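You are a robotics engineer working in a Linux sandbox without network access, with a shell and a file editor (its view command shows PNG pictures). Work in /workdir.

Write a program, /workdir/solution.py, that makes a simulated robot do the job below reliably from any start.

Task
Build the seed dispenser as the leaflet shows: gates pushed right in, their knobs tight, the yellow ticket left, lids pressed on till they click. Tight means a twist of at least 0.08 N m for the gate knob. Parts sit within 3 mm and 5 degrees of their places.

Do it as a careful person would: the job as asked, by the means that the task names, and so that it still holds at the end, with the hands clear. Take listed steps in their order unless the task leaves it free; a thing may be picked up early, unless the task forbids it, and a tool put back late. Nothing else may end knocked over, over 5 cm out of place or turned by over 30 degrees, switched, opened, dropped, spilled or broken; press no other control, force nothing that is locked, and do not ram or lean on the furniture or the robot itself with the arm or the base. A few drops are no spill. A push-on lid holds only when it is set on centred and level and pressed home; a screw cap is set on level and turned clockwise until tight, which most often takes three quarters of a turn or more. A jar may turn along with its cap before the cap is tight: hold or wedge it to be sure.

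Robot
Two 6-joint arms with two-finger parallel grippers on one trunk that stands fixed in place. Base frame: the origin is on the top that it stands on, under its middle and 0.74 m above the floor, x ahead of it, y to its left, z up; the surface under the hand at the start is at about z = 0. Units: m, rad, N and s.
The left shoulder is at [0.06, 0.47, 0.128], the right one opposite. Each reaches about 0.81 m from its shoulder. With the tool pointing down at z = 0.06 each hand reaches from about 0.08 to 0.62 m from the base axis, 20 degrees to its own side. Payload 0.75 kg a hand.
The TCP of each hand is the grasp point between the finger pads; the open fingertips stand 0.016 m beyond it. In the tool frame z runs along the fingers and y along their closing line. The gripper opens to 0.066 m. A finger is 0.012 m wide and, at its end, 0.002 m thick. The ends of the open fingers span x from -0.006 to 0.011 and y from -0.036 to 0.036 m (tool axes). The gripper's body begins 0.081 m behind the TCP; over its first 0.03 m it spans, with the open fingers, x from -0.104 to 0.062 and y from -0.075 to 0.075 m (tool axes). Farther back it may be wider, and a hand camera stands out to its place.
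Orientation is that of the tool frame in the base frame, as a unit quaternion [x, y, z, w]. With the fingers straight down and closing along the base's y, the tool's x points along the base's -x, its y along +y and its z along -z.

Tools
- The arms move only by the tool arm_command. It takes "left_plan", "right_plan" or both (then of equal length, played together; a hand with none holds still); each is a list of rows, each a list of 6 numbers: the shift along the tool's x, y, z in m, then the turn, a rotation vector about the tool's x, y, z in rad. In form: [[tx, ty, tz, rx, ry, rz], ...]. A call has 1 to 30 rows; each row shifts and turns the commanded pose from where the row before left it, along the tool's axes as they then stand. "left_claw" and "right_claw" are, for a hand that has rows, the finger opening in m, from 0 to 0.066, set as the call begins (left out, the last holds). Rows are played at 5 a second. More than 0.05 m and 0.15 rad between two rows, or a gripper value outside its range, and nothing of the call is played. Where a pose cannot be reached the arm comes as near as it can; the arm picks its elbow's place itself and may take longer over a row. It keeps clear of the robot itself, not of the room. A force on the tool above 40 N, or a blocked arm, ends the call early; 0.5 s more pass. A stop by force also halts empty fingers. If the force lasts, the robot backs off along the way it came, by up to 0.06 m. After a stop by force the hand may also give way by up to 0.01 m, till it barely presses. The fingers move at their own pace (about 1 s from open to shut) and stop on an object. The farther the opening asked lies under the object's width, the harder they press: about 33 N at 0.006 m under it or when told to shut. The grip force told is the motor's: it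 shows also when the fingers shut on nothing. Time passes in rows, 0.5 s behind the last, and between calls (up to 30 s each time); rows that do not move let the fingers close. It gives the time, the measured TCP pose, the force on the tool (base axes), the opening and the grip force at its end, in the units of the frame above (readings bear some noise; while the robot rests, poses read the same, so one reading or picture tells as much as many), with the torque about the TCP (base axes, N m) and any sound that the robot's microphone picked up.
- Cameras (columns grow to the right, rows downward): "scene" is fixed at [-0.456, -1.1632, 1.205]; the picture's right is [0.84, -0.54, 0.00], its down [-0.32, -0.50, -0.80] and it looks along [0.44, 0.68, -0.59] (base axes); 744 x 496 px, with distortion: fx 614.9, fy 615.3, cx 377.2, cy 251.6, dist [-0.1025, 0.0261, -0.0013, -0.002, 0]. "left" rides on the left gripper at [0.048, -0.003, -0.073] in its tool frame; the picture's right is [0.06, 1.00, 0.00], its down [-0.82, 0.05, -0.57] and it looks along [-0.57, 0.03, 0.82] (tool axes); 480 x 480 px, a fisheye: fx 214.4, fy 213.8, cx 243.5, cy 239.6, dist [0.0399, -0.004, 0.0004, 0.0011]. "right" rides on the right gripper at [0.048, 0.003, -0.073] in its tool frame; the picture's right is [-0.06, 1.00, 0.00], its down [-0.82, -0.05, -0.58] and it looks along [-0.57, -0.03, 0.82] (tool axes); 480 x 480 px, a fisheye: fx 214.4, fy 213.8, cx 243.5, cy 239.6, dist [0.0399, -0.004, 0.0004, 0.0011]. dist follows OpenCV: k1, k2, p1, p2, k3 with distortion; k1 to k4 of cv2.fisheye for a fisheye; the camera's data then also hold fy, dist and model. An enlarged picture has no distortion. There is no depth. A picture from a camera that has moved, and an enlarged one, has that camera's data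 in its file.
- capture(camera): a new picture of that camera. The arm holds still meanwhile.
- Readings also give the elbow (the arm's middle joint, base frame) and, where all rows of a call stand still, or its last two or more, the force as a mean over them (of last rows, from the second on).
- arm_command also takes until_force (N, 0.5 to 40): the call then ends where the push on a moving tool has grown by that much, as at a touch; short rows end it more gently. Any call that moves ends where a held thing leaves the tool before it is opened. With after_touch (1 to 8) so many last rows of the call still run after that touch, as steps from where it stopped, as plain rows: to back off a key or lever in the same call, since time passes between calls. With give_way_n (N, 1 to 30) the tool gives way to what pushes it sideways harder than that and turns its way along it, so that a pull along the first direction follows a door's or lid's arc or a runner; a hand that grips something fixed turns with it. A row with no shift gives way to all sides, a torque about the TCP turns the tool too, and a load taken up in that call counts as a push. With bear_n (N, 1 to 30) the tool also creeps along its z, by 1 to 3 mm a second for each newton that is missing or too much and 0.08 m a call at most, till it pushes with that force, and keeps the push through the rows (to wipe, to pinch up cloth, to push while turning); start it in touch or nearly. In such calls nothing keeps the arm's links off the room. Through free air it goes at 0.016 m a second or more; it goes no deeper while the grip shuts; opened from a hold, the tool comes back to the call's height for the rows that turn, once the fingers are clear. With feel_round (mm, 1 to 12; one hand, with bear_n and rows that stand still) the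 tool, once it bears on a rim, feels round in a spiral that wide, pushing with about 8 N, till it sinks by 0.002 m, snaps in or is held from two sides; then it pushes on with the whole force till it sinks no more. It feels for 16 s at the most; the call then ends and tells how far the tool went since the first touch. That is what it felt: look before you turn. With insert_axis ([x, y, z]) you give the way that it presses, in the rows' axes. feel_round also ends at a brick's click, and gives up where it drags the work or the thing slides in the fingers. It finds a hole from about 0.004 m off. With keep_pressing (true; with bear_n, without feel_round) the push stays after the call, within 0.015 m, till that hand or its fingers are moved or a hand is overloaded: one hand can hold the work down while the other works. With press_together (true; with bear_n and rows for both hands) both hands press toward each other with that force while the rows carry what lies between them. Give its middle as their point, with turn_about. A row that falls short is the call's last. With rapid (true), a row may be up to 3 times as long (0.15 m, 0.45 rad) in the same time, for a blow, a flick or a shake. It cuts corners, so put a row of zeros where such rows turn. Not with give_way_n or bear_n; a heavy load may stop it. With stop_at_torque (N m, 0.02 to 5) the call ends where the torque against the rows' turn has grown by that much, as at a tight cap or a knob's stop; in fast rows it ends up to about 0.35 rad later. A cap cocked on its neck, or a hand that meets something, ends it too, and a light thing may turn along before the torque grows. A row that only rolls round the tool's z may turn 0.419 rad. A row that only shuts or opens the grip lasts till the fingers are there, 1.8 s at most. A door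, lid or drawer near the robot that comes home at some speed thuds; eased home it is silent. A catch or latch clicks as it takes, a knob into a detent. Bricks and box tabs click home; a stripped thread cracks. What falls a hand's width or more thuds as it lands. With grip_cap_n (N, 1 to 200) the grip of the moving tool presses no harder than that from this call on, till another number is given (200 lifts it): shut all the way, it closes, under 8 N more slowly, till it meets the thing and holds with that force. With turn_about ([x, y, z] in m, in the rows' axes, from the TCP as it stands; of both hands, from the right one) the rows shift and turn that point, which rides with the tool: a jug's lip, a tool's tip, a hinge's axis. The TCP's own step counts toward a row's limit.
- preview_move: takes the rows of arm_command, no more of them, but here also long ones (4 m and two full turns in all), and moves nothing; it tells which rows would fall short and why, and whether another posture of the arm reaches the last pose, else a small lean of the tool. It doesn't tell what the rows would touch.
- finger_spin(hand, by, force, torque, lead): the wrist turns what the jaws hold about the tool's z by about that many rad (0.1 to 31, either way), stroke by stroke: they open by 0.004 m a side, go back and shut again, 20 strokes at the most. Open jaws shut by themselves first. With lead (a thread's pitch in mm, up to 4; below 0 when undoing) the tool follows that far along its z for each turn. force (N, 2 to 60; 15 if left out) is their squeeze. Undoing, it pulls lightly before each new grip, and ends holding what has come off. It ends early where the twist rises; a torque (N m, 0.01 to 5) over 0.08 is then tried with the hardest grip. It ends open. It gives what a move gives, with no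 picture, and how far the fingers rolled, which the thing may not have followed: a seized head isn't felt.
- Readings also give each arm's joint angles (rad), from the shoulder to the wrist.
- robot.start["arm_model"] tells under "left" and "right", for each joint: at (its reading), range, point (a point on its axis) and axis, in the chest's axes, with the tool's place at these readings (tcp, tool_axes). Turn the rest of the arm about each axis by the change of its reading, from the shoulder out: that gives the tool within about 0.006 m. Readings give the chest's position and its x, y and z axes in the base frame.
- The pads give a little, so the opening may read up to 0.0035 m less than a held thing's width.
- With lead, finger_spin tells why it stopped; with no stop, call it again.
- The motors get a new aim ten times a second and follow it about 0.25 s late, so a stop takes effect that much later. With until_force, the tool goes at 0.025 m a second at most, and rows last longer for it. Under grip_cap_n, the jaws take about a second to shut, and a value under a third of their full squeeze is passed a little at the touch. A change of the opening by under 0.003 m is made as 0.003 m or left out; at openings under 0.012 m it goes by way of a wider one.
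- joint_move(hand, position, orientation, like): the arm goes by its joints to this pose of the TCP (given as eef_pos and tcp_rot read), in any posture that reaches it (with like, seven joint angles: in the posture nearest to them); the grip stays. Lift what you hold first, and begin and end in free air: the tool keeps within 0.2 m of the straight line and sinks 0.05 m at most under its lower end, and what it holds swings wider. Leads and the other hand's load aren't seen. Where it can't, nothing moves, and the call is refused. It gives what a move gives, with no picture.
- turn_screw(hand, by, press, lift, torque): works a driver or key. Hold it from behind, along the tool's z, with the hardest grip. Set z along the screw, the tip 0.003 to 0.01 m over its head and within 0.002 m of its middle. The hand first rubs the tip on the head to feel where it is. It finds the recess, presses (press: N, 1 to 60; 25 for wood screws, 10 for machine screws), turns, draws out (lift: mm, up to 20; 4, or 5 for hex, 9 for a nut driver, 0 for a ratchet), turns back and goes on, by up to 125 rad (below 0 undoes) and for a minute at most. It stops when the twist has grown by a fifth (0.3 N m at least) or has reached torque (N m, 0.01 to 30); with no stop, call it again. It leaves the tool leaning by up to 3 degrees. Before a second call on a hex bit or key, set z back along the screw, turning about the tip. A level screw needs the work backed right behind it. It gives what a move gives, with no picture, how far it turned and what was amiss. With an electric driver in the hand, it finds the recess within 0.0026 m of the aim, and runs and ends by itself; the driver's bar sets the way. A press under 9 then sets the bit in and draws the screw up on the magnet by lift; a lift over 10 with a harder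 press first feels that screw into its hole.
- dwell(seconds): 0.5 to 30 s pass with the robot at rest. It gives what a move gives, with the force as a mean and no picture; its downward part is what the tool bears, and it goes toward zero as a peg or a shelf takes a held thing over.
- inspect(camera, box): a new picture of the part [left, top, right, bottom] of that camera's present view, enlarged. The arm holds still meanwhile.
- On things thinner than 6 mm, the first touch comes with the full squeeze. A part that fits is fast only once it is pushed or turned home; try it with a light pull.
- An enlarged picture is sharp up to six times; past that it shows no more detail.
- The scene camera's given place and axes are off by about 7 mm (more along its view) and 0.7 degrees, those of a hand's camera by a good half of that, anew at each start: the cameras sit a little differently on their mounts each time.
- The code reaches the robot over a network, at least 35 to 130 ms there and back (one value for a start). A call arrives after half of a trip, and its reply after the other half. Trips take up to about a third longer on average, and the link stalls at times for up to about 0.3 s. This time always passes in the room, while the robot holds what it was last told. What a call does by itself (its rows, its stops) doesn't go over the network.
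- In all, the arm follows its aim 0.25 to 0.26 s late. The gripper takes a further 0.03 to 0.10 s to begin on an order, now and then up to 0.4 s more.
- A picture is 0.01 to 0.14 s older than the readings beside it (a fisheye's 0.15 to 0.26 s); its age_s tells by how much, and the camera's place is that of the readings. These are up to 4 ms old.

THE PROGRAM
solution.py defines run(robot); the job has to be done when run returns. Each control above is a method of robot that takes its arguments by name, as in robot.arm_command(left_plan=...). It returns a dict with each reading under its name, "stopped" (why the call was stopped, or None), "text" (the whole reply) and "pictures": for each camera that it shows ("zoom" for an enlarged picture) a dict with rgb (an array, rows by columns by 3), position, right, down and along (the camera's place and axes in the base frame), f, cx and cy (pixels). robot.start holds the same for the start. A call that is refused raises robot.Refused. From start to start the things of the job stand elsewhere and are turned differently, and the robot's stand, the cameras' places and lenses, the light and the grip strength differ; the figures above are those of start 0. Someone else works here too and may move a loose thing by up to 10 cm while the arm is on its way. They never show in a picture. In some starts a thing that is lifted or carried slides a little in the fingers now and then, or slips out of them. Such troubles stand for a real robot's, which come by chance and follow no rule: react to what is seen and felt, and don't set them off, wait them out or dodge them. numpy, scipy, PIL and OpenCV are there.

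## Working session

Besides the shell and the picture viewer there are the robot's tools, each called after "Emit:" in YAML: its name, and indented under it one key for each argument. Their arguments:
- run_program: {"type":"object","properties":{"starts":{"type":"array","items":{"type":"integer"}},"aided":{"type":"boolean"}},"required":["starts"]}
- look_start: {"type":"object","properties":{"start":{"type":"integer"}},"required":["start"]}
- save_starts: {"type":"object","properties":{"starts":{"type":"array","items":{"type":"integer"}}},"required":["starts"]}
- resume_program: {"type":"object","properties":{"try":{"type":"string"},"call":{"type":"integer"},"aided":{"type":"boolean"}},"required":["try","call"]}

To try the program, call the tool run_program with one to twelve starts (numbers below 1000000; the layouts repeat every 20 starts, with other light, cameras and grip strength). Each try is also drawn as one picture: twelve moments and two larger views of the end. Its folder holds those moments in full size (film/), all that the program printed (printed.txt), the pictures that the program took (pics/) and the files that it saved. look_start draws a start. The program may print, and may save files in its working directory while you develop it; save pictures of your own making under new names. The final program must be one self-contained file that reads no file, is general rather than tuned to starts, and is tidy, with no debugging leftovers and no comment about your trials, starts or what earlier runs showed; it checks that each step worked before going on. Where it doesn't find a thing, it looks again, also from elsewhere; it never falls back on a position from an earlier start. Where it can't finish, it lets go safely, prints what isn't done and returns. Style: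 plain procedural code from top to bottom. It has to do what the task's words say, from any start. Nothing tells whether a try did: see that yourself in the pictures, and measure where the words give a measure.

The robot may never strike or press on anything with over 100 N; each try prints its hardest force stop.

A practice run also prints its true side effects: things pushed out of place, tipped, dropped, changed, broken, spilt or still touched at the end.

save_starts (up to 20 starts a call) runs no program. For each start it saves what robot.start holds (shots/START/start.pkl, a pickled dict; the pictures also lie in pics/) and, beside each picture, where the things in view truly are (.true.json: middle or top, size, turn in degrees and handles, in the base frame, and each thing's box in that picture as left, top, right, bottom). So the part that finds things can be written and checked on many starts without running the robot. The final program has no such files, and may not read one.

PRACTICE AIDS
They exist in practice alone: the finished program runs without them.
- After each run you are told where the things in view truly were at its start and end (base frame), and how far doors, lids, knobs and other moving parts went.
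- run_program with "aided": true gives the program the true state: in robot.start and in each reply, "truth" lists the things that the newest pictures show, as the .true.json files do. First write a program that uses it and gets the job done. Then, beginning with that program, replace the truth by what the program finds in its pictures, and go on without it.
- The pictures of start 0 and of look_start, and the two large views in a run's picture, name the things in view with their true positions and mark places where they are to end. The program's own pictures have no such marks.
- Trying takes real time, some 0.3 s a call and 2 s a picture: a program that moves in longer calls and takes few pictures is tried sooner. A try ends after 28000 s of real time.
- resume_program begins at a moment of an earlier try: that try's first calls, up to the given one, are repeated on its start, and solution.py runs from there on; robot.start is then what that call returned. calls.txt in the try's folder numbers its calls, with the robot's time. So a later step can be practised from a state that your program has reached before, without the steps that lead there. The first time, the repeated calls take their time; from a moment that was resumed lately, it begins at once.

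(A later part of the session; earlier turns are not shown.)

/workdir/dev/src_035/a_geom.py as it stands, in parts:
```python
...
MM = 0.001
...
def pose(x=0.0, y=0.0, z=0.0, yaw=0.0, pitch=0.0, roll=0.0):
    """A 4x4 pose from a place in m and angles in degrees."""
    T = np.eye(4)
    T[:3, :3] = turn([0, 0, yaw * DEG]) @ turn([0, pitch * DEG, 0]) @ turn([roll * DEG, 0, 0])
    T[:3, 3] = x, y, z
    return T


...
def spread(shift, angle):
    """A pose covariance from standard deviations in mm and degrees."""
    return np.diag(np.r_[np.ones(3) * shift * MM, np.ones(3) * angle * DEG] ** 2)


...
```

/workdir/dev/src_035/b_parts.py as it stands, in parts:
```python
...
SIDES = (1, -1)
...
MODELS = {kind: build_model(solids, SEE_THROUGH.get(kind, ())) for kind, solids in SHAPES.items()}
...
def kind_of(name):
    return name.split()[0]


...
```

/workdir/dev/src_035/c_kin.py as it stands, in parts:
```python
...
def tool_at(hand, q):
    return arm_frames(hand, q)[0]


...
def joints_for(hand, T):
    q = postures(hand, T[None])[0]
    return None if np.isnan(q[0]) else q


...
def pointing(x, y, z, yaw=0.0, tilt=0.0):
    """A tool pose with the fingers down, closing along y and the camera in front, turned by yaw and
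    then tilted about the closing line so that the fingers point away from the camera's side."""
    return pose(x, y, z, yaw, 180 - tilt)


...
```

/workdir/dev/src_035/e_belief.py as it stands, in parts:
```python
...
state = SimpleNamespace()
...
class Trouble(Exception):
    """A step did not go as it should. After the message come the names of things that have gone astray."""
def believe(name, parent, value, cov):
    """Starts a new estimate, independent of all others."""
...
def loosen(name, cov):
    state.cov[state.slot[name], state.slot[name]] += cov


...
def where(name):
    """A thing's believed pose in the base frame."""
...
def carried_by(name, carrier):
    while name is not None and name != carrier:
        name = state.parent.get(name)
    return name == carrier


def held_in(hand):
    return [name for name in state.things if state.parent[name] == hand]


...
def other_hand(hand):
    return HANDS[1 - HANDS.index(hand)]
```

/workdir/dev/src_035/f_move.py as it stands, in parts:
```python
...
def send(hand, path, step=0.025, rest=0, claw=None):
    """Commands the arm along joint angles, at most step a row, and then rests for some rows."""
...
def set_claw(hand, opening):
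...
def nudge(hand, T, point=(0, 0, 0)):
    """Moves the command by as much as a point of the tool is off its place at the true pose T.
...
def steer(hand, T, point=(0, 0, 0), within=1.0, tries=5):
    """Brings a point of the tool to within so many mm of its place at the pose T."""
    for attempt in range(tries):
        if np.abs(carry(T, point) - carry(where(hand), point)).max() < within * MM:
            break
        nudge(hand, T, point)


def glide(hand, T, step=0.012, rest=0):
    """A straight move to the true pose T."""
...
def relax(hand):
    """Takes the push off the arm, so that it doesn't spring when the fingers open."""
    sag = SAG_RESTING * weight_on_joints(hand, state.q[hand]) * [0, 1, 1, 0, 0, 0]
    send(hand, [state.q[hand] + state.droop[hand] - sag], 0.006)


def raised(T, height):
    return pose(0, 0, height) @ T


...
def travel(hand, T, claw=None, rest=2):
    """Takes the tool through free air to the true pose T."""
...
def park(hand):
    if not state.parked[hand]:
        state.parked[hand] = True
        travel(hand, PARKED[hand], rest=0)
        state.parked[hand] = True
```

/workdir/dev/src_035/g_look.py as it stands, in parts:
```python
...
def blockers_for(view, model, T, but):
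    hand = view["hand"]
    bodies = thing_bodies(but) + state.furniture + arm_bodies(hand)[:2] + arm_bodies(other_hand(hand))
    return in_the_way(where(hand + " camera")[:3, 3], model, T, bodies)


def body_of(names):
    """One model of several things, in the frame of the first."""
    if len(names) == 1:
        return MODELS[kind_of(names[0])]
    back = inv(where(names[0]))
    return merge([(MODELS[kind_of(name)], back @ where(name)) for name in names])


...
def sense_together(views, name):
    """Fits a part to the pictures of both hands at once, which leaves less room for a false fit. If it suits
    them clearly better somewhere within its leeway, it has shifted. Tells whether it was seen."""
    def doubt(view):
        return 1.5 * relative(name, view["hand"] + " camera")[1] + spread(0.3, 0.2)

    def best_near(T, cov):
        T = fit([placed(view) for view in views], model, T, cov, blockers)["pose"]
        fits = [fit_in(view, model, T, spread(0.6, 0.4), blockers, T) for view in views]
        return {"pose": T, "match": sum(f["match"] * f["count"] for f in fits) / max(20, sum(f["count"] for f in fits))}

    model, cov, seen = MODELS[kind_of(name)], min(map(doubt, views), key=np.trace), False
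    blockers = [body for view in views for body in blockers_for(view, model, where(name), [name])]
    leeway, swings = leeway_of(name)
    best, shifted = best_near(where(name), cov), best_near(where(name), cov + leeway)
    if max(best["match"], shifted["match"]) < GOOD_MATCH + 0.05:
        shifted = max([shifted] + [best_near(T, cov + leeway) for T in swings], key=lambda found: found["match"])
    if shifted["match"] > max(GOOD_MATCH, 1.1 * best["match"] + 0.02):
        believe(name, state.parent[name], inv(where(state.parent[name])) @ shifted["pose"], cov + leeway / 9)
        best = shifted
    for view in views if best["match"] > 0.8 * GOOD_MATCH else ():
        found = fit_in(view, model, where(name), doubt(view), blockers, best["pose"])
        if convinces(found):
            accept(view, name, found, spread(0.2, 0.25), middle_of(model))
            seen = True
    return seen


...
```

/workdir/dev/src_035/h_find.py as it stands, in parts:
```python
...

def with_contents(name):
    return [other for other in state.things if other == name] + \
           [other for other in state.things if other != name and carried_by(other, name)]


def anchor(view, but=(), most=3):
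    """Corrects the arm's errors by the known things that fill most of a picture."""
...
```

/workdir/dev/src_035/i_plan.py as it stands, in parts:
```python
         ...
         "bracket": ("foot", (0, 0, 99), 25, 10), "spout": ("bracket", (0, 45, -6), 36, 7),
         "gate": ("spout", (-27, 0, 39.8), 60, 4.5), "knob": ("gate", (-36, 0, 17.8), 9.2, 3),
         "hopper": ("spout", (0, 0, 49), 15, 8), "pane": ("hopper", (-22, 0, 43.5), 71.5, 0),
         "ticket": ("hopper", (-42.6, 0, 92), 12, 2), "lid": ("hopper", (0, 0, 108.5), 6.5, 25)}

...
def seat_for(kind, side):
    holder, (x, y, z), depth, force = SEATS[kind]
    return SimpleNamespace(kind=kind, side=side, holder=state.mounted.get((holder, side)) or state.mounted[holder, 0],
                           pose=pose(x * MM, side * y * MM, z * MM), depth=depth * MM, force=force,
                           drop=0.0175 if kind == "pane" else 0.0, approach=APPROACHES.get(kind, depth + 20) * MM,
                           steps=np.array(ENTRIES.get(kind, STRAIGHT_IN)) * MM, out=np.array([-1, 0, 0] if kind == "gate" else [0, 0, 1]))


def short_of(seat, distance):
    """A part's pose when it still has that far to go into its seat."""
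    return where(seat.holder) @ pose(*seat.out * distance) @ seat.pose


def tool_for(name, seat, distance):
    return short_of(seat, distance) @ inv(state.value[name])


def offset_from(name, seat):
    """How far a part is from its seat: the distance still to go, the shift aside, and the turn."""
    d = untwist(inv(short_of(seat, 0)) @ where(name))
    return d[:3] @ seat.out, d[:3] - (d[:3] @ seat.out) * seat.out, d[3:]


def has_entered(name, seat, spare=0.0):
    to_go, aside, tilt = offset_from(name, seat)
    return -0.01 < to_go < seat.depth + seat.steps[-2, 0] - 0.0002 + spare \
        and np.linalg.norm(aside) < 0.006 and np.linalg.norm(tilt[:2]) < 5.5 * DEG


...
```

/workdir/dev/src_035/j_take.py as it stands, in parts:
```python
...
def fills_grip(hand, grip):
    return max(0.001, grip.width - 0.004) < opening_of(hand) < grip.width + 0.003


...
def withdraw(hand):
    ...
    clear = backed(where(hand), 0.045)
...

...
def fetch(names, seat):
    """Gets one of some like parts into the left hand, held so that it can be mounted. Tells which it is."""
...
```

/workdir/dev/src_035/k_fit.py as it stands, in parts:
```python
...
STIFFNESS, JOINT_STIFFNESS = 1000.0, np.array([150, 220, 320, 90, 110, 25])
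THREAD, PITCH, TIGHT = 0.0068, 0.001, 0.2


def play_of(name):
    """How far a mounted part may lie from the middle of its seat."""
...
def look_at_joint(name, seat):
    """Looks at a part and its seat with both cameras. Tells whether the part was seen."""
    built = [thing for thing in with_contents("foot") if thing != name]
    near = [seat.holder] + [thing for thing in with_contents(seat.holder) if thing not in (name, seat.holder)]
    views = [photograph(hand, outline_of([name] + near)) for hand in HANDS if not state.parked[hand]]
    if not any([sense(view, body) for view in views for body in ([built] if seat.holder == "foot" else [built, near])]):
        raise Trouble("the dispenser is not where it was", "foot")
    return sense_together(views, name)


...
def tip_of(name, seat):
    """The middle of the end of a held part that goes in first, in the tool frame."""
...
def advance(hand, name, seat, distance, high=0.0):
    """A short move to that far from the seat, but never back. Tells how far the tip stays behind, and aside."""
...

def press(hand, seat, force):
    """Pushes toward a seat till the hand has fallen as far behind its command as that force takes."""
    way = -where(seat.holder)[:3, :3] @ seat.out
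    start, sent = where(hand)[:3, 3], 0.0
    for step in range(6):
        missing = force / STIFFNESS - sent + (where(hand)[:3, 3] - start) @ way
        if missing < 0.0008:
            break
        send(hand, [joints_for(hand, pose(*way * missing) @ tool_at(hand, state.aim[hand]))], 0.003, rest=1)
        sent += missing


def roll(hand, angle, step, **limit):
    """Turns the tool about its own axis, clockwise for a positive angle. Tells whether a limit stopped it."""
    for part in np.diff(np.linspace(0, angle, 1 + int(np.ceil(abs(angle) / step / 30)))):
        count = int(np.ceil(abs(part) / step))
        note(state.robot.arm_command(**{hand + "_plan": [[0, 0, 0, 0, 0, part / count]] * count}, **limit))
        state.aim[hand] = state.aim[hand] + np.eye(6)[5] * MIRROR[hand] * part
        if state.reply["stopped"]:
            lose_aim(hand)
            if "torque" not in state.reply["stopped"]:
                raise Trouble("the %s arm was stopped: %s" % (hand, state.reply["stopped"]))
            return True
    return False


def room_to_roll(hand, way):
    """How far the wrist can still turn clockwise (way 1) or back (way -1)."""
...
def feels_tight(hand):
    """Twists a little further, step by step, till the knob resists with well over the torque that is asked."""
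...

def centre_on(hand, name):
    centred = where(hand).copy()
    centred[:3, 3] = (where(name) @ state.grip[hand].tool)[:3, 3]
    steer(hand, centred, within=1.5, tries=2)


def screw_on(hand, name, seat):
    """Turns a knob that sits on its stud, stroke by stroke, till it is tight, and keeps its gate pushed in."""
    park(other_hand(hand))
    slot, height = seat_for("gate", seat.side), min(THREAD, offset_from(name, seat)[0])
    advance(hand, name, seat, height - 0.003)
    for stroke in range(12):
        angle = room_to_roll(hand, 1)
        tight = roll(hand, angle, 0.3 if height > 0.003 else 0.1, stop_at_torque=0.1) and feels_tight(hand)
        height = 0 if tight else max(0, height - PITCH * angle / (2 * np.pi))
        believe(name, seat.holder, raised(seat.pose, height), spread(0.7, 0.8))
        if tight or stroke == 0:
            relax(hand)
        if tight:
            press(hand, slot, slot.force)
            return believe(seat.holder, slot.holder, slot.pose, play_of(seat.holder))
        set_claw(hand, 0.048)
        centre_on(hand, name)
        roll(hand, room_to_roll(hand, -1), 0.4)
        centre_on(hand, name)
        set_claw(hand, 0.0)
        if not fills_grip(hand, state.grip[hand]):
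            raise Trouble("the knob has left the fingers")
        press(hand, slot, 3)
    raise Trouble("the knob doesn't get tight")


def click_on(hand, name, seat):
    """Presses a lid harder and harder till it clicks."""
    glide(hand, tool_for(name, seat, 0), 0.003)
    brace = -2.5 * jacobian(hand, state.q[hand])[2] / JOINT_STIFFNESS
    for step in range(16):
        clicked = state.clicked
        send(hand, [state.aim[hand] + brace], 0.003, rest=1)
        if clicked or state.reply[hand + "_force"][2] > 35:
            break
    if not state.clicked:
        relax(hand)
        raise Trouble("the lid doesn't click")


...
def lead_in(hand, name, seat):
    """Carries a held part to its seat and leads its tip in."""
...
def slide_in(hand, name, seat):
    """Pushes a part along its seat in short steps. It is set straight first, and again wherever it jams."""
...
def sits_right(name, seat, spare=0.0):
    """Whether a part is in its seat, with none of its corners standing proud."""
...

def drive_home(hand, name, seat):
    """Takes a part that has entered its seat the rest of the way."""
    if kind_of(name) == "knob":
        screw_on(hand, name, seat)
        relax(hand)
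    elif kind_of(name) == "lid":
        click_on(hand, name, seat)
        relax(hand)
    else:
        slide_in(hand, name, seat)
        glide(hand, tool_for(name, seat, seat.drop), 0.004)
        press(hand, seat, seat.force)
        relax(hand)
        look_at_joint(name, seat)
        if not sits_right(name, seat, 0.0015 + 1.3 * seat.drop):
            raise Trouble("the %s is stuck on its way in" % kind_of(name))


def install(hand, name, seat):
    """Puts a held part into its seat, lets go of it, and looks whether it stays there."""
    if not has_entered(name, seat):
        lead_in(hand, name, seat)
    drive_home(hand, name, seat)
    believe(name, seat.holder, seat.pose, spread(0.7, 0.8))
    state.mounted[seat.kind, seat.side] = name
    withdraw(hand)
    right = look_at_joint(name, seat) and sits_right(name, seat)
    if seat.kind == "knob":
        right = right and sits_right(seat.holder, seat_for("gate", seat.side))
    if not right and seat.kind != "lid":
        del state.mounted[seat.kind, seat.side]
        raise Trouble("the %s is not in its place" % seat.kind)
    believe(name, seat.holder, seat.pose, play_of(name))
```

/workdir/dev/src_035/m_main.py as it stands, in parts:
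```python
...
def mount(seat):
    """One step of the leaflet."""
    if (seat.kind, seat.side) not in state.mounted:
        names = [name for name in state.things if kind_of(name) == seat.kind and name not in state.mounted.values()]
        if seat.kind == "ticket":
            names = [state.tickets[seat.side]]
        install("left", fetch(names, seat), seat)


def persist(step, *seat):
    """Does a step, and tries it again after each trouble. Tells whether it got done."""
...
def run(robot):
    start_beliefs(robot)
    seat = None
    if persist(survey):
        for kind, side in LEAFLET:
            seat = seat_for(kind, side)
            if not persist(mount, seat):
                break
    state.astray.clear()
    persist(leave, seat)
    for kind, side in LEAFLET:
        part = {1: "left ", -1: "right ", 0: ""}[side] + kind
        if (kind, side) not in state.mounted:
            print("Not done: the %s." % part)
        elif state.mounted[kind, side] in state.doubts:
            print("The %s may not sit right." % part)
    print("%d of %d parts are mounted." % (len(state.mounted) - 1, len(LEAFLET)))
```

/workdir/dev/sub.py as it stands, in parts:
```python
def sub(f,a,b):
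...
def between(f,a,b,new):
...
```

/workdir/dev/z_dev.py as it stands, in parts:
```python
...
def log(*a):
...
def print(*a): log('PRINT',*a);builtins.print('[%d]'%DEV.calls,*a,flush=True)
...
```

View /tmp/a.png

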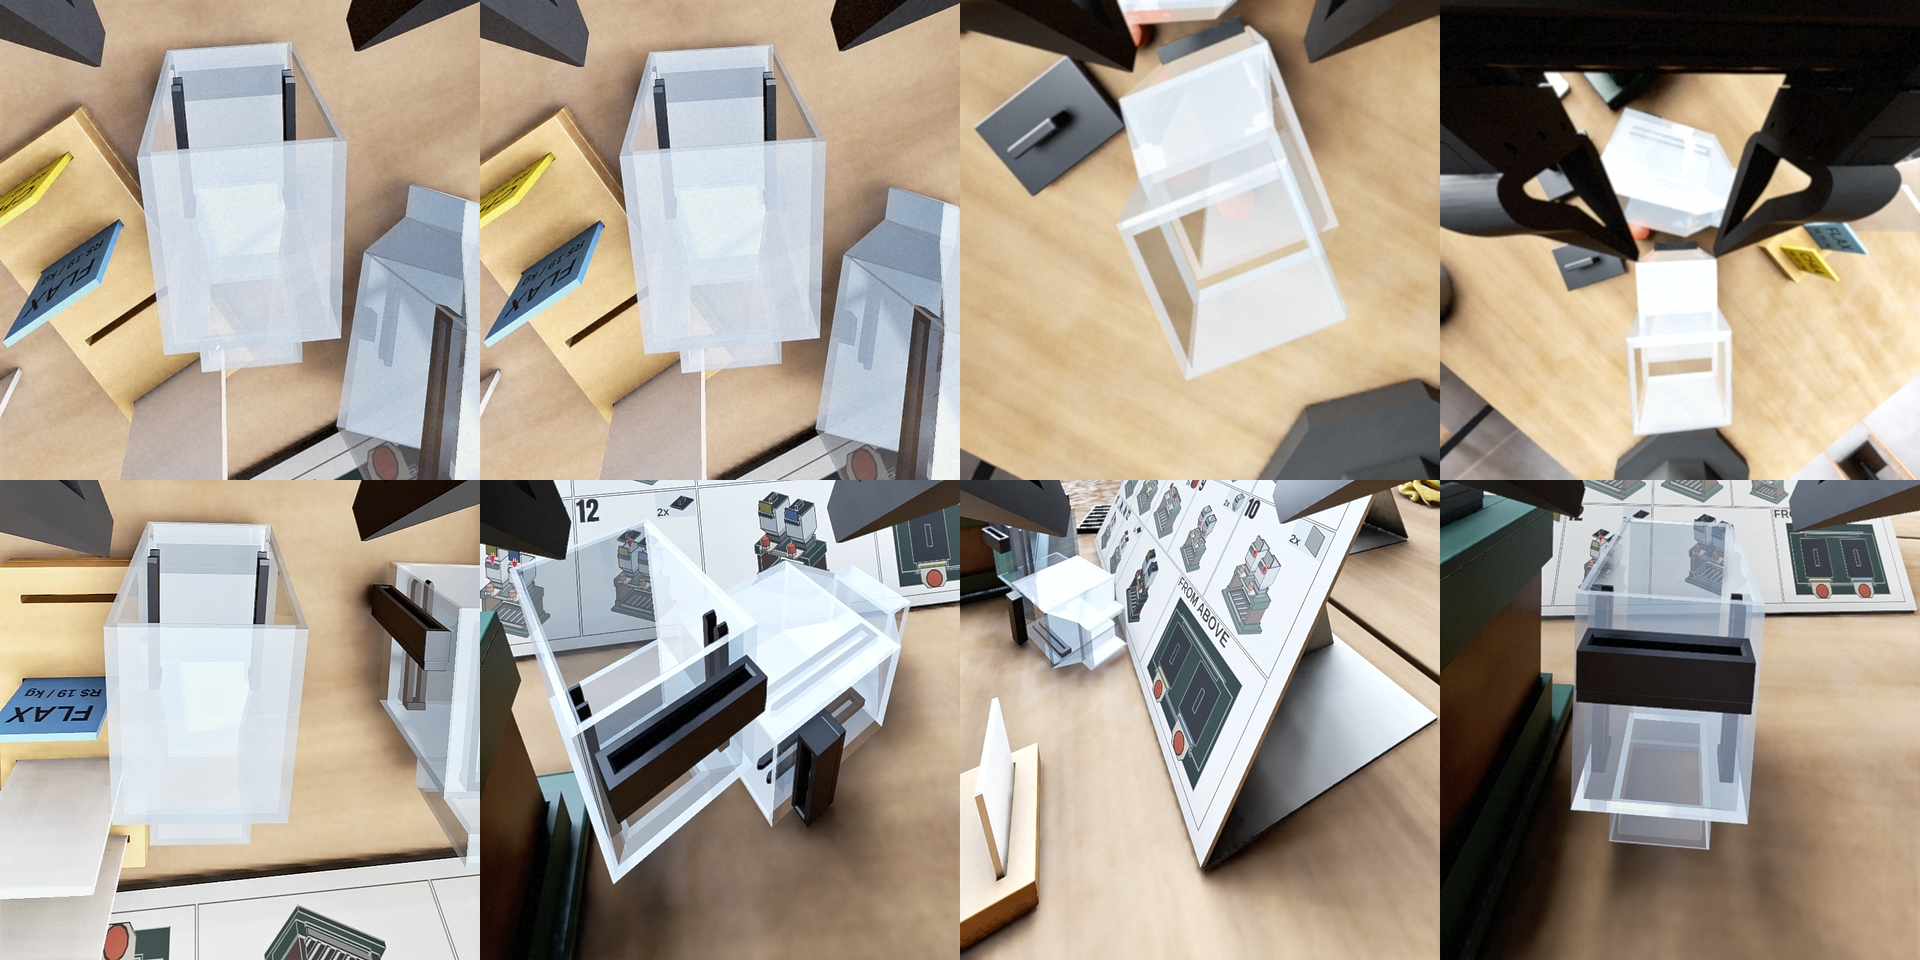

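```bash
cd /workdir && cat dev/sub.py && python - <<'E'
import sys;sys.path.insert(0,'dev')
from sub import *
sub('k_fit','''def press(hand, seat, force):
    """Pushes toward a seat till the hand has fallen as far behind its command as that force takes."""
    way = -where(seat.holder)[:3, :3] @ seat.out
    start, sent = where(hand)[:3, 3], 0.0
    for step in range(6):
        missing = force / STIFFNESS - sent + (where(hand)[:3, 3] - start) @ way
        if missing < 0.0008:
            break
        send(hand, [joints_for(hand, pose(*way * missing) @ tool_at(hand, state.aim[hand]))], 0.003, rest=1)
        sent += missing
''','''def press(hand, force):
    """Pushes down till the hand has fallen as far behind its command as that force takes."""
    start, sent = where(hand)[2, 3], 0.0
    for step in range(6):
        missing = force / STIFFNESS - sent + start - where(hand)[2, 3]
        if missing < 0.0008:
            break
        send(hand, [joints_for(hand, raised(tool_at(hand, state.aim[hand]), -missing))], 0.003, rest=1)
        sent += missing
''')
E
grep -n "seat.force\|slot.force" src/*.py
```

```text
def sub(f,a,b):
    f='/workdir/src/'+f if not f.startswith('/') else f
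    s=open(f).read();assert s.count(a)==1,(f,s.count(a),a);open(f,'w').write(s.replace(a,b))
def between(f,a,b,new):
    p='/workdir/src/'+f;s=open(p).read();i=s.index(a);j=s.index(b,i) if b else len(s);open(p,'w').write(s[:i]+new+s[j:])
src/k_fit.py:143:            press(hand, slot, slot.force)
src/k_fit.py:243:        press(hand, seat, seat.force)Traceback (most recent call last):
  File "<stdin>", line 3, in <module>
  File "/workdir/dev/sub.py", line 3, in sub
    s=open(f).read();assert s.count(a)==1,(f,s.count(a),a);open(f,'w').write(s.replace(a,b))
      ~~~~^^^
FileNotFoundError: [Errno 2] No such file or directory: '/workdir/src/k_fit'
```

```bash
cd /workdir && python - <<'E'
import sys;sys.path.insert(0,'dev')
from sub import *
between('k_fit.py','def press(','def roll(','''def press(hand, force):
    """Pushes down till the hand has fallen as far behind its command as that force takes."""
    start, sent = where(hand)[2, 3], 0.0
    for step in range(6):
        missing = force / STIFFNESS - sent + start - where(hand)[2, 3]
        if missing < 0.0008:
            break
        send(hand, [joints_for(hand, raised(tool_at(hand, state.aim[hand]), -missing))], 0.003, rest=1)
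        sent += missing


''')
between('k_fit.py','def centre_on(','def click_on(','''def centre_on(hand, name):
    centred = where(hand).copy()
    centred[:3, 3] = (where(name) @ state.grip[hand].tool)[:3, 3]
    steer(hand, centred, within=1.2, tries=2)


def screw_on(hand, name, seat):
    """Turns a knob that sits on its stud, stroke by stroke, till it is tight. The gate slides freely, so the hand keeps its place."""
    park(other_hand(hand))
    slot, height = seat_for("gate", seat.side), min(THREAD, offset_from(name, seat)[0])
    advance(hand, name, seat, height - 0.003)
    believe(seat.holder, slot.holder, slot.pose, play_of(seat.holder))
    for stroke in range(12):
        angle = room_to_roll(hand, 1)
        tight = roll(hand, angle, 0.3 if height > 0.003 else 0.1, stop_at_torque=0.1) and feels_tight(hand)
        height = 0 if tight else max(0, height - PITCH * angle / (2 * np.pi))
        believe(name, seat.holder, raised(seat.pose, height), spread(0.7, 0.8))
        if tight or stroke == 0:
            relax(hand)
        if tight:
            return centre_on(hand, name)
        set_claw(hand, 0.048)
        centre_on(hand, name)
        roll(hand, room_to_roll(hand, -1), 0.4)
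        centre_on(hand, name)
        set_claw(hand, 0.0)
        if not fills_grip(hand, state.grip[hand]):
            raise Trouble("the knob has left the fingers")
    raise Trouble("the knob doesn't get tight")


''')
between('k_fit.py','def drive_home(',None,'''def drive_home(hand, name, seat):
    """Takes a part that has entered its seat the rest of the way."""
    if seat.kind == "knob":
        return screw_on(hand, name, seat)
    if seat.kind == "lid":
        return click_on(hand, name, seat)
    slide_in(hand, name, seat)
    if seat.kind == "gate":
        steer(hand, tool_for(name, seat, -0.001), tip_of(name, seat), tries=2)
    else:
        glide(hand, tool_for(name, seat, seat.drop), 0.004)
        press(hand, seat.force)
    relax(hand)
    look_at_joint(name, seat)
    if not sits_right(name, seat, 0.0015 + 1.3 * seat.drop):
        raise Trouble("the %s is stuck on its way in" % seat.kind)


def install(hand, name, seat):
    """Puts a held part into its seat, lets go of it, and looks whether it stays there."""
    if not has_entered(name, seat):
        lead_in(hand, name, seat)
    drive_home(hand, name, seat)
    believe(name, seat.holder, seat.pose, play_of(name))
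    state.mounted[seat.kind, seat.side] = name
    withdraw(hand)
    if not (look_at_joint(name, seat) and sits_right(name, seat)) and seat.kind != "lid":
        del state.mounted[seat.kind, seat.side]
        raise Trouble("the %s is not in its place" % seat.kind)
    believe(name, seat.holder, seat.pose, play_of(name))


def push_gate(slot):
    """Looks whether a gate is still right in, and pushes at its knob with shut fingers until it is."""
    def tool(distance):
        return short_of(slot, distance) @ pointing(*KNOB_FRONT, 0, 30) @ pose(*-FINGERTIP)

    gate = state.mounted["gate", slot.side]
    park("right")
    travel("left", tool(0.03), claw=0.0)
    for attempt in range(4):
        loosen(gate, play_of(gate))
        if not look_at_joint(gate, slot):
            raise Trouble("the gate doesn't show")
        out = offset_from(gate, slot)[0]
        if out < 0.001 + 0.0004 * attempt:
            return
        glide("left", tool(out + 0.007), 0.006)
        for distance in [*np.arange(out + 0.003, 0, -0.003), -0.0005 - 0.0008 * attempt]:
            nudge("left", tool(distance), FINGERTIP)
        glide("left", tool(0.03), 0.004, rest=2)
    raise Trouble("the gate won't go right in")


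''')
sub('k_fit.py','''    if not state.clicked:
        relax(hand)
        raise Trouble("the lid doesn't click")''','''    relax(hand)
    if not state.clicked:
        raise Trouble("the lid doesn't click")''')
sub('k_fit.py','''THREAD, PITCH, TIGHT = 0.0068, 0.001, 0.2
''','''THREAD, PITCH, TIGHT = 0.0068, 0.001, 0.2
# Where a gate is pushed (in its own frame), and with what (in the tool frame).
KNOB_FRONT, FINGERTIP = np.array([-48.6, 0, 26]) * MM, np.array([-1.5, 0, 16.3]) * MM
''')
sub('k_fit.py','''    built = [thing for thing in with_contents("foot") if thing != name]
    near = [seat.holder] + [thing for thing in with_contents(seat.holder) if thing not in (name, seat.holder)]
''','''    built, near = ([thing for thing in with_contents(base) if not carried_by(thing, name)] for base in ("foot", seat.holder))
''')
sub('g_look.py','''    model, cov, seen = MODELS[kind_of(name)], min(map(doubt, views), key=np.trace), False
    blockers = [body for view in views for body in blockers_for(view, model, where(name), [name])]
''','''    model, cov, seen = body_of(with_contents(name)), min(map(doubt, views), key=np.trace), False
    blockers = [body for view in views for body in blockers_for(view, model, where(name), with_contents(name))]
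''')
sub('h_find.py','''def with_contents(name):
    return [other for other in state.things if other == name] + \\
           [other for other in state.things if other != name and carried_by(other, name)]


''','')
sub('e_belief.py','''def held_in(hand):''','''def with_contents(name):
    return [other for other in state.things if other == name] + \\
           [other for other in state.things if other != name and carried_by(other, name)]


def held_in(hand):''')
sub('i_plan.py','(-27, 0, 39.8), 60, 4.5), "knob": ("gate", (-36, 0, 17.8), 9.2, 3),','(-27, 0, 39.8), 60, 0), "knob": ("gate", (-36, 0, 17.8), 9.2, 0),')
sub('i_plan.py','(0, 0, 108.5), 6.5, 25)}','(0, 0, 108.5), 6.5, 0)}')
sub('m_main.py','''        install("left", fetch(names, seat), seat)
''','''        install("left", fetch(names, seat), seat)
    if seat.kind == "knob":
        push_gate(seat_for("gate", seat.side))
''')
sub('m_main.py','''            if not persist(mount, seat):
                break
''','''            if not persist(mount, seat):
                break
    for side in SIDES:
        if ("lid", side) in state.mounted and not persist(push_gate, seat_for("gate", side)):
            state.doubts.append(state.mounted["gate", side])
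''')
E
dev/build.sh && python -c "import solution"; grep -n "FIND AGAIN" runs/034_*/log.txt | wc -l; dev/lg.sh 034_start9 285 305 260 | grep -v "accept\|guesses"
```

```text
95
[285 408s] STRAY spout 1 [333. -44. -10.] 0.12 1 []
[287 419s]   NO MATCH #279 r ['grid'] (0.0, 0)
[287 419s] STRAY spout 1 [203. -44. -10.] 0.12 0 []
[289 428s]   NO MATCH #295 r ['pan'] (0.0, 0)
[289 428s]   NO MATCH #297 r ['grid'] (np.float64(0.31), 705)
[289 428s]   NO MATCH #298 r ['hopper 2'] (np.float64(0.29), 1208)
[289 428s] STRAY spout 1 [ 333. -174.  -10.] 0.12 0 ['0.52/0.52 [ 351. -195.   45.   93.    2.  -86.]', '0.52/0.52 [ 352. -194.   35.   92.    2.  -86.]', '0.49/0.49 [ 352. -194.   35.  -92.   -2.   94.]', '0.49/0.49 [ 351. -195.   46. -150.   87.   34.]']
[291 438s]   NO MATCH #313 r ['knob 2'] (0.0, 0)
[291 438s] STRAY spout 1 [ 319. -192.  -10.] 0.025 1 ['0.36/0.36 [ 295. -206.   20.   -4.  -65. -172.]', '0.35/0.35 [ 313. -197.   41.   -6.  -58. -169.]', '0.34/0.34 [ 285. -214.   34.    2.  -57. -179.]', '0.30/0.30 [ 317. -199.   77.  177.    1. -174.]']
[293 449s]     second 0.25/0.25 n=369 [ 289. -201.   21.   -2.  -69. -176.]
[293 449s]     second 0.12/0.12 n=366 [ 316. -196.   43.   -9.  -59. -167.]
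[293 449s]     second 0.12/0.12 n=364 [ 282. -212.   34.    3.  -56. -179.]
[293 449s]     second 0.14/0.14 n=431 [ 318. -197.   78.  175.    1. -175.]
[293 449s]     second 0.20/0.20 n=533 [ 352. -195.   32.   97.    3.  -86.]
[293 449s]     second 0.21/0.21 n=630 [ 353. -195.   32.  -97.   -3.   94.]
[293 449s]     second 0.14/0.14 n=425 [ 317. -197.   78.  179.   -4.   96.]
[293 449s]     second 0.16/0.16 n=433 [ 322. -200.   56.  179.    7. -176.]
[293 449s]     second 0.15/0.15 n=426 [ 318. -204.   77. -179.   -2.  -85.]
[293 449s]     second 0.16/0.16 n=425 [ 321. -200.   57. -177.   -1.  -85.]
[293 449s] CONFIRM False
[296 459s]   NO MATCH #344 l ['rack', 'ticket 1'] (np.float64(0.31), 675)
[296 459s] STRAY spout 1 [333.  86. -10.] 0.12 0 []
[299 474s] STRAY spout 1 [463. -44. -10.] 0.12 0 ['0.28/0.28 [ 596. -140.   76.  179.    6.   10.]', '0.27/0.27 [ 520. -172.   22.  -79.    3.  -83.]', '0.27/0.27 [ 590. -140.    9.    5.   -3.   13.]']
[301 483s] STRAY spout 1 [ 588. -142.  -10.] 0.025 1 ['0.49/0.49 [ 581. -154.   37.   -5.  -59. -169.]', '0.47/0.47 [ 582. -154.   48.   81.   -1.   96.]', '0.44/0.44 [ 586. -153.   30.   -4.  -59. -170.]', '0.43/0.43 [ 582. -154.   48.  -81.   -2.  -86.]']
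[303 494s]     second 0.37/0.37 n=383 [ 575. -150.   38.   -3.  -51. -172.]
[303 494s]     second 0.21/0.21 n=314 [ 579. -154.   44.   83.   -0.   95.]
[303 494s]     second 0.37/0.37 n=336 [ 583. -156.   27.   -2.  -52. -173.]
[303 494s]     second 0.26/0.26 n=297 [ 582. -152.   44.  -86.   -1.  -87.]
[303 494s]     second 0.24/0.24 n=282 [ 615. -141.   69.  178.   -3.   97.]
[303 494s]     second 0.35/0.35 n=370 [ 577. -143.   34.   -1.  -52. -175.]
[303 494s]     second 0.24/0.18 n=207 [ 588. -140.   35.   82.   -3.   97.]
[303 494s]     second 0.23/0.23 n=300 [ 579. -154.   33.   24.   79.   31.]
[303 494s]     second 0.21/0.20 n=266 [ 584. -143.   40.   82.   -3.   99.]
[303 494s]     second 0.36/0.36 n=341 [ 581. -141.   27.    1.  -52. -176.]
[303 494s] CONFIRM True
[303 494s] FOUND spout 1 [ 576. -151.   38.   -3.  -52. -172.]
[303 494s] CHECKPOINT found spout 1 call 303 real 832 cpu 115
[304 494s]    > capture taken
[304 494s] TRUTH spout 1 [ 604. -149.   54.] [{'centre': [0.321, -0.199, 0.038], 'size': [0.056, 0.066, 0.064], 'yaw': 93.0, 'tilt': 110}]
[304 494s] STEP spout -1
[304 494s]   PLAN spout 1 12.2 right grip [ 0.  0. 43.] yaw -180 tilt 80 False cpu 116
[304 494s]   PLAN spout 2 7.9 left grip [ 0.  0. 61.] yaw -90 tilt 60 False cpu 116
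[305 501s] GRASP left spout 2 grip [ 0.  0. 61.] yaw -90 tilt 60 [345.  54.  29. -80. -13.  31.]
```

```bash
mkdir -p /tmp/w && cd /tmp/w && cat > cases.py <<'E'
import re,glob,os
def cases(pat='034_*'):
    out=[]
    for d in sorted(glob.glob('/workdir/runs/'+pat)):
        cur=None
        for l in open(d+'/log.txt'):
            m=re.match(r'\[(\d+) \d+s\] (.*)',l)
            if not m: continue
            c,t=int(m[1]),m[2]
            if t.startswith('FIND AGAIN'): cur=dict(run=os.path.basename(d),name=re.match(r'FIND AGAIN ([a-z]+( \d)?)',t)[1],wide=[],close=[],conf=[],found=None,truth=None,at=c);out.append(cur)
            elif cur and t.startswith('STRAY'): cur['wide' if ' 0.12 ' in t else 'close'].append(c)
            elif cur and t.startswith('CONFIRM'): cur['conf'].append((cur['close'][-1],c))
            elif cur and t.startswith('FOUND'): cur['found']=t[t.index('['):]
            elif cur and t.startswith('TRUTH'): cur['truth']=t[t.index('['):].strip()
    return out
if __name__=='__main__':
    for i,c in enumerate(cases()): print(i,c['run'][4:],c['name'],'w',c['wide'][:3],len(c['wide']),'cf',c['conf'][-2:],(c['found'] or '').replace('. ',' ').replace('  ',' '),re.sub(r"'size': \[.*?\], |[{}']|centre: ",'',c['truth'] or '').replace('  ',' ')[:70])
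E
python cases.py | tr -s ' ' | cut -c1-170
```

```text
0 start1 bracket w [196] 1 cf [(198, 200)] [243 315 -0 0 -0 -25.] [243. 315. 24.] [centre: [0.241, 0.314, 0.024], yaw: -114.0, tilt: 0]
1 start1 spout 2 w [267] 1 cf [(269, 271)] [ 284 -219 28 90 -0 -37.] [ 260. -242. 28.] [centre: [0.26, -0.241, 0.028], yaw: -127.0, tilt: 
2 start1 spout 1 w [305] 1 cf [(307, 309)] [ 381 -103 17 74 -0 -51.] [ 354. -118. 26.] [centre: [0.353, -0.117, 0.026], yaw: -141.0, tilt:
3 start1 hopper 1 w [454] 1 cf [(456, 458)] [ 517 -174 -0 0 -0 -2.] [ 512. -174. 57.] [centre: [0.511, -0.173, 0.058], yaw: -92.0, tilt: 
4 start1 hopper 1 w [489] 1 cf [(491, 493), (495, 497)] [ 600 -182 48 -46 -74 137.] [ 601. -240. 54.] [centre: [0.489, -0.25, 0.037], yaw: -86.0, tilt: 2
5 start1 hopper 2 w [507] 1 cf [(509, 511)] [493 -19 0 0 -0 30.] [489. -21. 58.] [centre: [0.487, -0.02, 0.058], yaw: -59.0, tilt: 0]
6 start1 hopper 2 w [542] 1 cf [(544, 546)] [ 561 -199 29 -90 0 26.] [ 531. -150. 29.] [centre: [0.53, -0.149, 0.029], yaw: -62.0, tilt: 9
7 start10 spout 2 w [222] 1 cf [(224, 226)] [359 17 17 -1 74 -92.] [358. -13. 30.] [centre: [0.361, -0.009, 0.031], yaw: 180.0, tilt: 74]
8 start10 spout 1 w [239] 1 cf [(241, 243)] [ 313 -115 0 -0 0 12.] [ 308. -116. 32.] [centre: [0.313, -0.112, 0.032], yaw: -77.0, tilt: 
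9 start10 spout 1 w [268] 1 cf [(270, 272)] [324 -85 17 -0 -73 177.] [356. -87. 22.] [centre: [0.358, -0.081, 0.031], yaw: -92.0, tilt: 74]
10 start11 spout 1 w [549] 1 cf [(551, 553)] [296 -18 14 0 -60 28.] [270. -32. 26.] [centre: [0.277, -0.032, 0.026], yaw: -63.0, tilt: 60]
11 start11 spout 2 w [566] 1 cf [(568, 570)] [ 308 -101 17 74 -0 9.] [ 308. -133. 26.] [centre: [0.315, -0.132, 0.026], yaw: -81.0, tilt: 
12 start11 spout 2 w [673] 1 cf [(675, 677)] [299 -54 14 -0 -60 15.] [270. -61. 26.] [centre: [0.276, -0.061, 0.026], yaw: -75.0, tilt: 60]
13 start11 hopper 2 w [754, 756, 758] 32 cf [(935, 937), (939, 941)] 
14 start11 hopper 2 w [956, 962, 966] 10 cf [(972, 974), (980, 982)] 
15 start11 hopper 2 w [998, 1004, 1008] 19 cf [(1067, 1069), (1081, 1083)] 
16 start11 hopper 2 w [] 0 cf [] 
17 start11 hopper 2 w [] 0 cf [] 
18 start11 hopper 2 w [] 0 cf [] 
19 start2 bracket w [166] 1 cf [(168, 170)] [201 256 -0 0 0 15.] [201. 256. 24.] [centre: [0.2, 0.256, 0.024], yaw: -74.0, tilt: 0]
20 start2 spout 1 w [244] 1 cf [(246, 248)] [370 -76 18 0 74 69.] [380. -49. 31.] [centre: [0.382, -0.048, 0.031], yaw: -21.0, tilt: 74]
21 start2 spout 2 w [278] 1 cf [(280, 282)] [ 283 -132 17 -74 -0 -12.] [ 285. -101. 26.] [centre: [0.286, -0.099, 0.026], yaw: -101.0, tilt:
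22 start2 hopper 1 w [451, 461] 2 cf [(457, 459), (463, 465)] [ 602 -161 50 -74 -79 169.] [ 608. -219. 49.] [centre: [0.513, -0.27, 0.037], yaw: -77.0, tilt: 0
23 start2 hopper 2 w [478] 1 cf [(480, 482)] [448 -56 0 0 -0 -1.] [443. -56. 58.] [centre: [0.444, -0.054, 0.058], yaw: -91.0, tilt: 0]
24 start2 hopper 2 w [506, 512] 2 cf [(520, 522), (524, 526)] [ 485 -228 30 0 -79 -19.] [ 431. -210. 36.] [centre: [0.432, -0.207, 0.036], yaw: -108.0, tilt:
25 start2 hopper 2 w [537] 1 cf [(539, 541)] [ 484 -227 30 1 -79 -20.] [ 430. -209. 37.] [centre: [0.432, -0.207, 0.036], yaw: -108.0, tilt:
26 start2 hopper 2 w [552] 1 cf [(554, 556)] [ 485 -227 30 2 -79 -20.] [ 430. -209. 37.] [centre: [0.432, -0.207, 0.036], yaw: -108.0, tilt:
27 start2 hopper 2 w [569] 1 cf [(571, 573)] [ 484 -227 30 1 -79 -20.] [ 429. -209. 37.] [centre: [0.432, -0.207, 0.036], yaw: -108.0, tilt:
28 start3 spout 2 w [248] 1 cf [(250, 252)] [435 -68 17 -1 73 61.] [449. -42. 31.] [centre: [0.451, -0.038, 0.031], yaw: -29.0, tilt: 74]
29 start3 spout 1 w [276] 1 cf [(278, 280)] [ 301 -216 16 73 -0 42.] [ 318. -242. 26.] [centre: [0.319, -0.239, 0.026], yaw: -48.0, tilt: 
30 start3 hopper 1 w [443] 1 cf [(445, 447)] [ 521 -152 0 0 -0 -14.] [ 517. -151. 58.] [centre: [0.515, -0.148, 0.058], yaw: -104.0, tilt:
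31 start3 hopper 2 w [543, 558] 2 cf [(560, 562), (564, 566)] [ 634 -276 48 -92 7 -3.] [ 632. -219. 46.] [centre: [0.526, -0.249, 0.037], yaw: -92.0, tilt: 
32 start3 hopper 2 w [580] 1 cf [(586, 588), (590, 592)] [ 618 -156 49 -95 -82 -175.] [ 619. -214. 43.] [centre: [0.526, -0.249, 0.037], yaw: -92.0, tilt: 
33 start3 hopper 2 w [664] 1 cf [(670, 672), (674, 676)] [ 617 -157 48 -94 -82 -175.] [ 619. -214. 43.] [centre: [0.526, -0.249, 0.037], yaw: -92.0, tilt: 
34 start4 spout 1 w [224] 1 cf [(226, 228)] [ 355 -205 15 1 -60 39.] [ 332. -224. 27.] [centre: [0.337, -0.222, 0.026], yaw: -50.0, tilt: 
35 start4 spout 2 w [260] 1 cf [(262, 264)] [395 -76 18 -73 2 -3.] [391. -45. 28.] [centre: [0.396, -0.042, 0.027], yaw: -87.0, tilt: 73]
36 start4 hopper 2 w [363, 369, 371] 37 cf [(490, 492), (527, 529)] 
37 start4 hopper 2 w [544, 550, 552] 25 cf [(612, 614), (623, 626)] 
38 start4 hopper 2 w [] 0 cf [] 
39 start4 hopper 2 w [] 0 cf [] 
40 start4 hopper 2 w [] 0 cf [] 
41 start4 hopper 2 w [] 0 cf [] 
42 start5 spout 2 w [223] 1 cf [(226, 228)] [ 254 30 69 -170 8 93.] [249. 21. 38.] [centre: [0.25, 0.019, 0.039], yaw: -179.0, tilt: 167]
43 start5 spout 1 w [259] 1 cf [(261, 263)] [ 346 -179 19 -32 -62 129.] [ 349. -210. 27.] [centre: [0.341, -0.211, 0.031], yaw: -52.0, tilt: 
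44 start5 hopper 1 w [439] 1 cf [(441, 443), (445, 447)] [ 488 -163 30 -0 -79 -1.] [ 431. -162. 36.] [centre: [0.431, -0.166, 0.036], yaw: -91.0, tilt: 
45 start5 hopper 2 w [475] 1 cf [(477, 479)] [513 -54 29 -90 0 83.] [455. -52. 29.] [centre: [0.457, -0.056, 0.029], yaw: -107.0, tilt: 90
46 start5 hopper 1 w [491] 1 cf [(493, 495)] [ 573 -305 42 34 -72 -123.] [ 573. -248. 52.] [centre: [0.511, -0.251, 0.037], yaw: -95.0, tilt: 
47 start5 hopper 1 w [503, 513] 2 cf [(519, 521), (523, 525)] [ 569 -319 36 -94 70 -7.] [ 570. -261. 39.] [centre: [0.511, -0.251, 0.037], yaw: -95.0, tilt: 
48 start5 hopper 2 w [528] 1 cf [(530, 532)] [513 -55 30 -90 -0 83.] [455. -52. 30.] [centre: [0.457, -0.056, 0.029], yaw: -107.0, tilt: 90
49 start5 hopper 1 w [566, 576, 586] 3 cf [(588, 590), (592, 594)] [ 482 -183 30 1 -79 -7.] [ 425. -176. 37.] [centre: [0.426, -0.18, 0.036], yaw: -97.0, tilt: 7
50 start5 hopper 2 w [668] 1 cf [(670, 672)] [514 -55 29 -90 -0 83.] [456. -53. 29.] [centre: [0.457, -0.056, 0.029], yaw: -107.0, tilt: 90
51 start5 hopper 2 w [680] 1 cf [(682, 684)] [514 -55 29 -90 -0 83.] [456. -53. 29.] [centre: [0.457, -0.056, 0.029], yaw: -107.0, tilt: 90
52 start5 hopper 2 w [692] 1 cf [(694, 696)] [514 -55 29 -90 -0 83.] [456. -53. 29.] [centre: [0.457, -0.056, 0.029], yaw: -107.0, tilt: 90
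53 start5 hopper 2 w [704] 1 cf [(706, 708)] [514 -55 29 -90 -0 83.] [456. -53. 29.] [centre: [0.457, -0.056, 0.029], yaw: -107.0, tilt: 90
54 start5 hopper 2 w [716] 1 cf [(718, 720)] [514 -55 29 -90 -0 83.] [456. -53. 29.] [centre: [0.457, -0.056, 0.029], yaw: -107.0, tilt: 90
55 start5 hopper 2 w [728] 1 cf [(730, 732)] [514 -55 29 -90 -0 83.] [456. -53. 29.] [centre: [0.457, -0.056, 0.029], yaw: -107.0, tilt: 90
56 start6 bracket w [163] 1 cf [(165, 167)] [201 266 0 0 -0 12.] [201. 266. 24.] [centre: [0.195, 0.269, 0.024], yaw: -78.0, tilt: 0]
57 start6 spout 1 w [241] 1 cf [(243, 245)] [ 322 -310 63 178 -0 -11.] [ 317. -310. 31.] [centre: [0.319, -0.309, 0.032], yaw: 80.0, tilt: 1
58 start6 spout 2 w [272] 1 cf [(274, 276)] [ 363 -135 17 74 0 -42.] [ 339. -155. 26.] [centre: [0.338, -0.153, 0.026], yaw: -132.0, tilt:
59 start6 hopper 1 w [446, 456, 470] 3 cf [(466, 468), (472, 474)] [ 268 -200 114 180 0 -149.] [ 272. -197. 57.] []
60 start6 hopper 2 w [502, 516, 530] 9 cf [(566, 568), (570, 572)] [ 579 -330 32 66 -70 -155.] [ 577. -272. 35.] [centre: [0.518, -0.27, 0.037], yaw: -86.0, tilt: 2
61 start6 hopper 1 w [589] 1 cf [(591, 593)] [ 269 -205 114 -180 1 -127.] [ 272. -201. 56.] [centre: [0.272, -0.201, 0.058], yaw: -37.0, tilt: 
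62 start6 hopper 1 w [603] 1 cf [(605, 607)] [ 269 -205 114 -180 0 -128.] [ 272. -201. 57.] [centre: [0.272, -0.201, 0.058], yaw: -37.0, tilt: 
63 start6 hopper 1 w [617] 1 cf [(619, 621)] [ 269 -205 115 -180 0 -128.] [ 272. -201. 57.] [centre: [0.272, -0.201, 0.058], yaw: -37.0, tilt: 
64 start7 spout 2 w [231] 1 cf [(233, 235)] [459 -59 18 -74 -1 18.] [444. -32. 27.] [centre: [0.439, -0.033, 0.026], yaw: -73.0, tilt: 74]
65 start7 spout 1 w [264, 266, 268] 3 cf [(270, 272)] [ 221 -329 65 180 1 -52.] [ 218. -325. 33.] [centre: [0.21, -0.326, 0.032], yaw: 37.0, tilt: 18
66 start7 hopper 1 w [442, 456, 470] 40 cf [(603, 605), (607, 609)] 
67 start7 hopper 1 w [643, 657, 669] 23 cf [(773, 775), (777, 779)] [ 626 -171 48 -98 -86 -173.] [ 626. -228. 43.] [centre: [0.554, -0.273, 0.037], yaw: -82.0, tilt: 
68 start7 hopper 2 w [789] 1 cf [(791, 793)] [515 -45 0 -0 -0 17.] [510. -46. 58.] [centre: [0.504, -0.049, 0.058], yaw: -74.0, tilt: 0]
69 start7 hopper 2 w [824, 832, 846] 3 cf [(839, 841), (848, 850)] [512 -59 31 1 -79 9.] [455. -69. 37.] [centre: [0.449, -0.071, 0.036], yaw: -81.0, tilt: 79]
70 start7 hopper 1 w [936, 946, 958] 3 cf [(954, 956), (960, 962)] [ 627 -300 30 -92 83 -2.] [ 627. -243. 34.] [centre: [0.554, -0.273, 0.037], yaw: -82.0, tilt: 
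71 start7 hopper 1 w [975, 985, 1001] 18 cf [(1027, 1029), (1060, 1062)] [632 151 29 -23 -76 112.] [631. 94. 37.] [centre: [0.408, 0.069, 0.2], yaw: -93.0, tilt: 0]
72 start7 hopper 1 w [1070, 1072, 1082] 44 cf [(1233, 1235), (1258, 1260)] 
73 start7 hopper 1 w [1296] 1 cf [] 
74 start7 hopper 1 w [] 0 cf [] 
75 start7 hopper 1 w [1312] 1 cf [(1314, 1316), (1318, 1320)] 
76 start8 spout 2 w [247, 253] 2 cf [(249, 251), (255, 257)] [ 275 -118 24 18 85 119.] [269. -87. 32.] [centre: [0.264, -0.088, 0.031], yaw: 10.0, tilt: 44]
77 start8 spout 1 w [268] 1 cf [(270, 272)] [ 375 -139 0 -0 -0 24.] [ 370. -141. 32.] [centre: [0.372, -0.139, 0.032], yaw: -66.0, tilt: 
78 start8 spout 1 w [305] 1 cf [(307, 309)] [342 -58 27 -89 -0 33.] [320. -35. 28.] [centre: [0.321, -0.034, 0.028], yaw: -55.0, tilt: 90]
79 start8 spout 2 w [392] 1 cf [(394, 396)] [255 -50 21 2 -67 98.] [261. -81. 29.] [centre: [0.264, -0.088, 0.031], yaw: 10.0, tilt: 44]
80 start8 spout 2 w [410] 1 cf [(412, 414), (416, 418)] [256 -51 22 2 -68 98.] [261. -82. 30.] [centre: [0.264, -0.088, 0.031], yaw: 10.0, tilt: 44]
81 start8 spout 2 w [430, 436] 2 cf [(432, 434), (438, 440)] [ 270 -119 17 -6 75 94.] [265. -89. 30.] [centre: [0.264, -0.088, 0.031], yaw: 10.0, tilt: 44]
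82 start8 spout 2 w [453, 459] 2 cf [(455, 457), (461, 463)] [ 276 -115 20 9 -68 -90.] [271. -84. 27.] [centre: [0.264, -0.088, 0.031], yaw: 10.0, tilt: 44]
83 start8 spout 2 w [478, 484] 2 cf [(480, 482), (486, 488)] [ 275 -117 27 -2 -69 -78.] [270. -86. 34.] [centre: [0.264, -0.088, 0.031], yaw: 10.0, tilt: 44]
84 start8 spout 2 w [503, 513] 2 cf [(509, 511), (515, 517)] [258 -59 4 -1 -46 100.] [262. -85. 23.] [centre: [0.264, -0.088, 0.031], yaw: 10.0, tilt: 44]
85 start9 spout 2 w [228] 1 cf [(231, 233)] [345 55 29 -80 -12 31.] [323. 79. 33.] [centre: [0.321, 0.076, 0.033], yaw: -110.0, tilt: 80]
86 start9 spout 1 w [245] 1 cf [(247, 249)] [351 -20 0 -0 0 -11.] [346. -19. 32.] [centre: [0.344, -0.022, 0.032], yaw: -101.0, tilt: 0]
87 start9 spout 1 w [283, 285, 287] 6 cf [(291, 293), (301, 303)] [ 576 -151 38 -3 -52 -172.] [ 604. -149. 54.] [centre: [0.321, -0.199, 0.038], yaw: 93.0, tilt: 1
88 start9 spout 2 w [343] 1 cf [(346, 348)] [355 13 0 -0 0 -92.] [355. 18. 32.] [centre: [0.353, 0.015, 0.032], yaw: 177.0, tilt: 0]
89 start9 spout 1 w [408] 1 cf [(410, 412)] [ 584 -191 32 97 89 103.] [ 616. -188. 37.] [centre: [0.321, -0.199, 0.038], yaw: 93.0, tilt: 1
90 start9 spout 1 w [421] 1 cf [(423, 425)] [ 589 -192 26 58 88 64.] [ 620. -189. 32.] [centre: [0.321, -0.199, 0.038], yaw: 93.0, tilt: 1
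91 start9 spout 1 w [434] 1 cf [(436, 438), (440, 442)] [ 603 -196 73 164 -0 95.] [ 612. -200. 42.] [centre: [0.321, -0.199, 0.038], yaw: 93.0, tilt: 1
92 start9 spout 1 w [455] 1 cf [(457, 459)] [ 589 -188 52 -93 1 -83.] [ 620. -180. 51.] [centre: [0.321, -0.199, 0.038], yaw: 93.0, tilt: 1
93 start9 spout 1 w [475] 1 cf [(477, 479)] [ 603 -195 63 -157 -0 -86.] [ 614. -189. 34.] [centre: [0.321, -0.199, 0.038], yaw: 93.0, tilt: 1
94 start9 spout 1 w [488, 498] 2 cf [(494, 496), (500, 502)] [ 597 -156 40 4 -62 178.] [ 628. -155. 50.] [centre: [0.321, -0.199, 0.038], yaw: 93.0, tilt: 1
```

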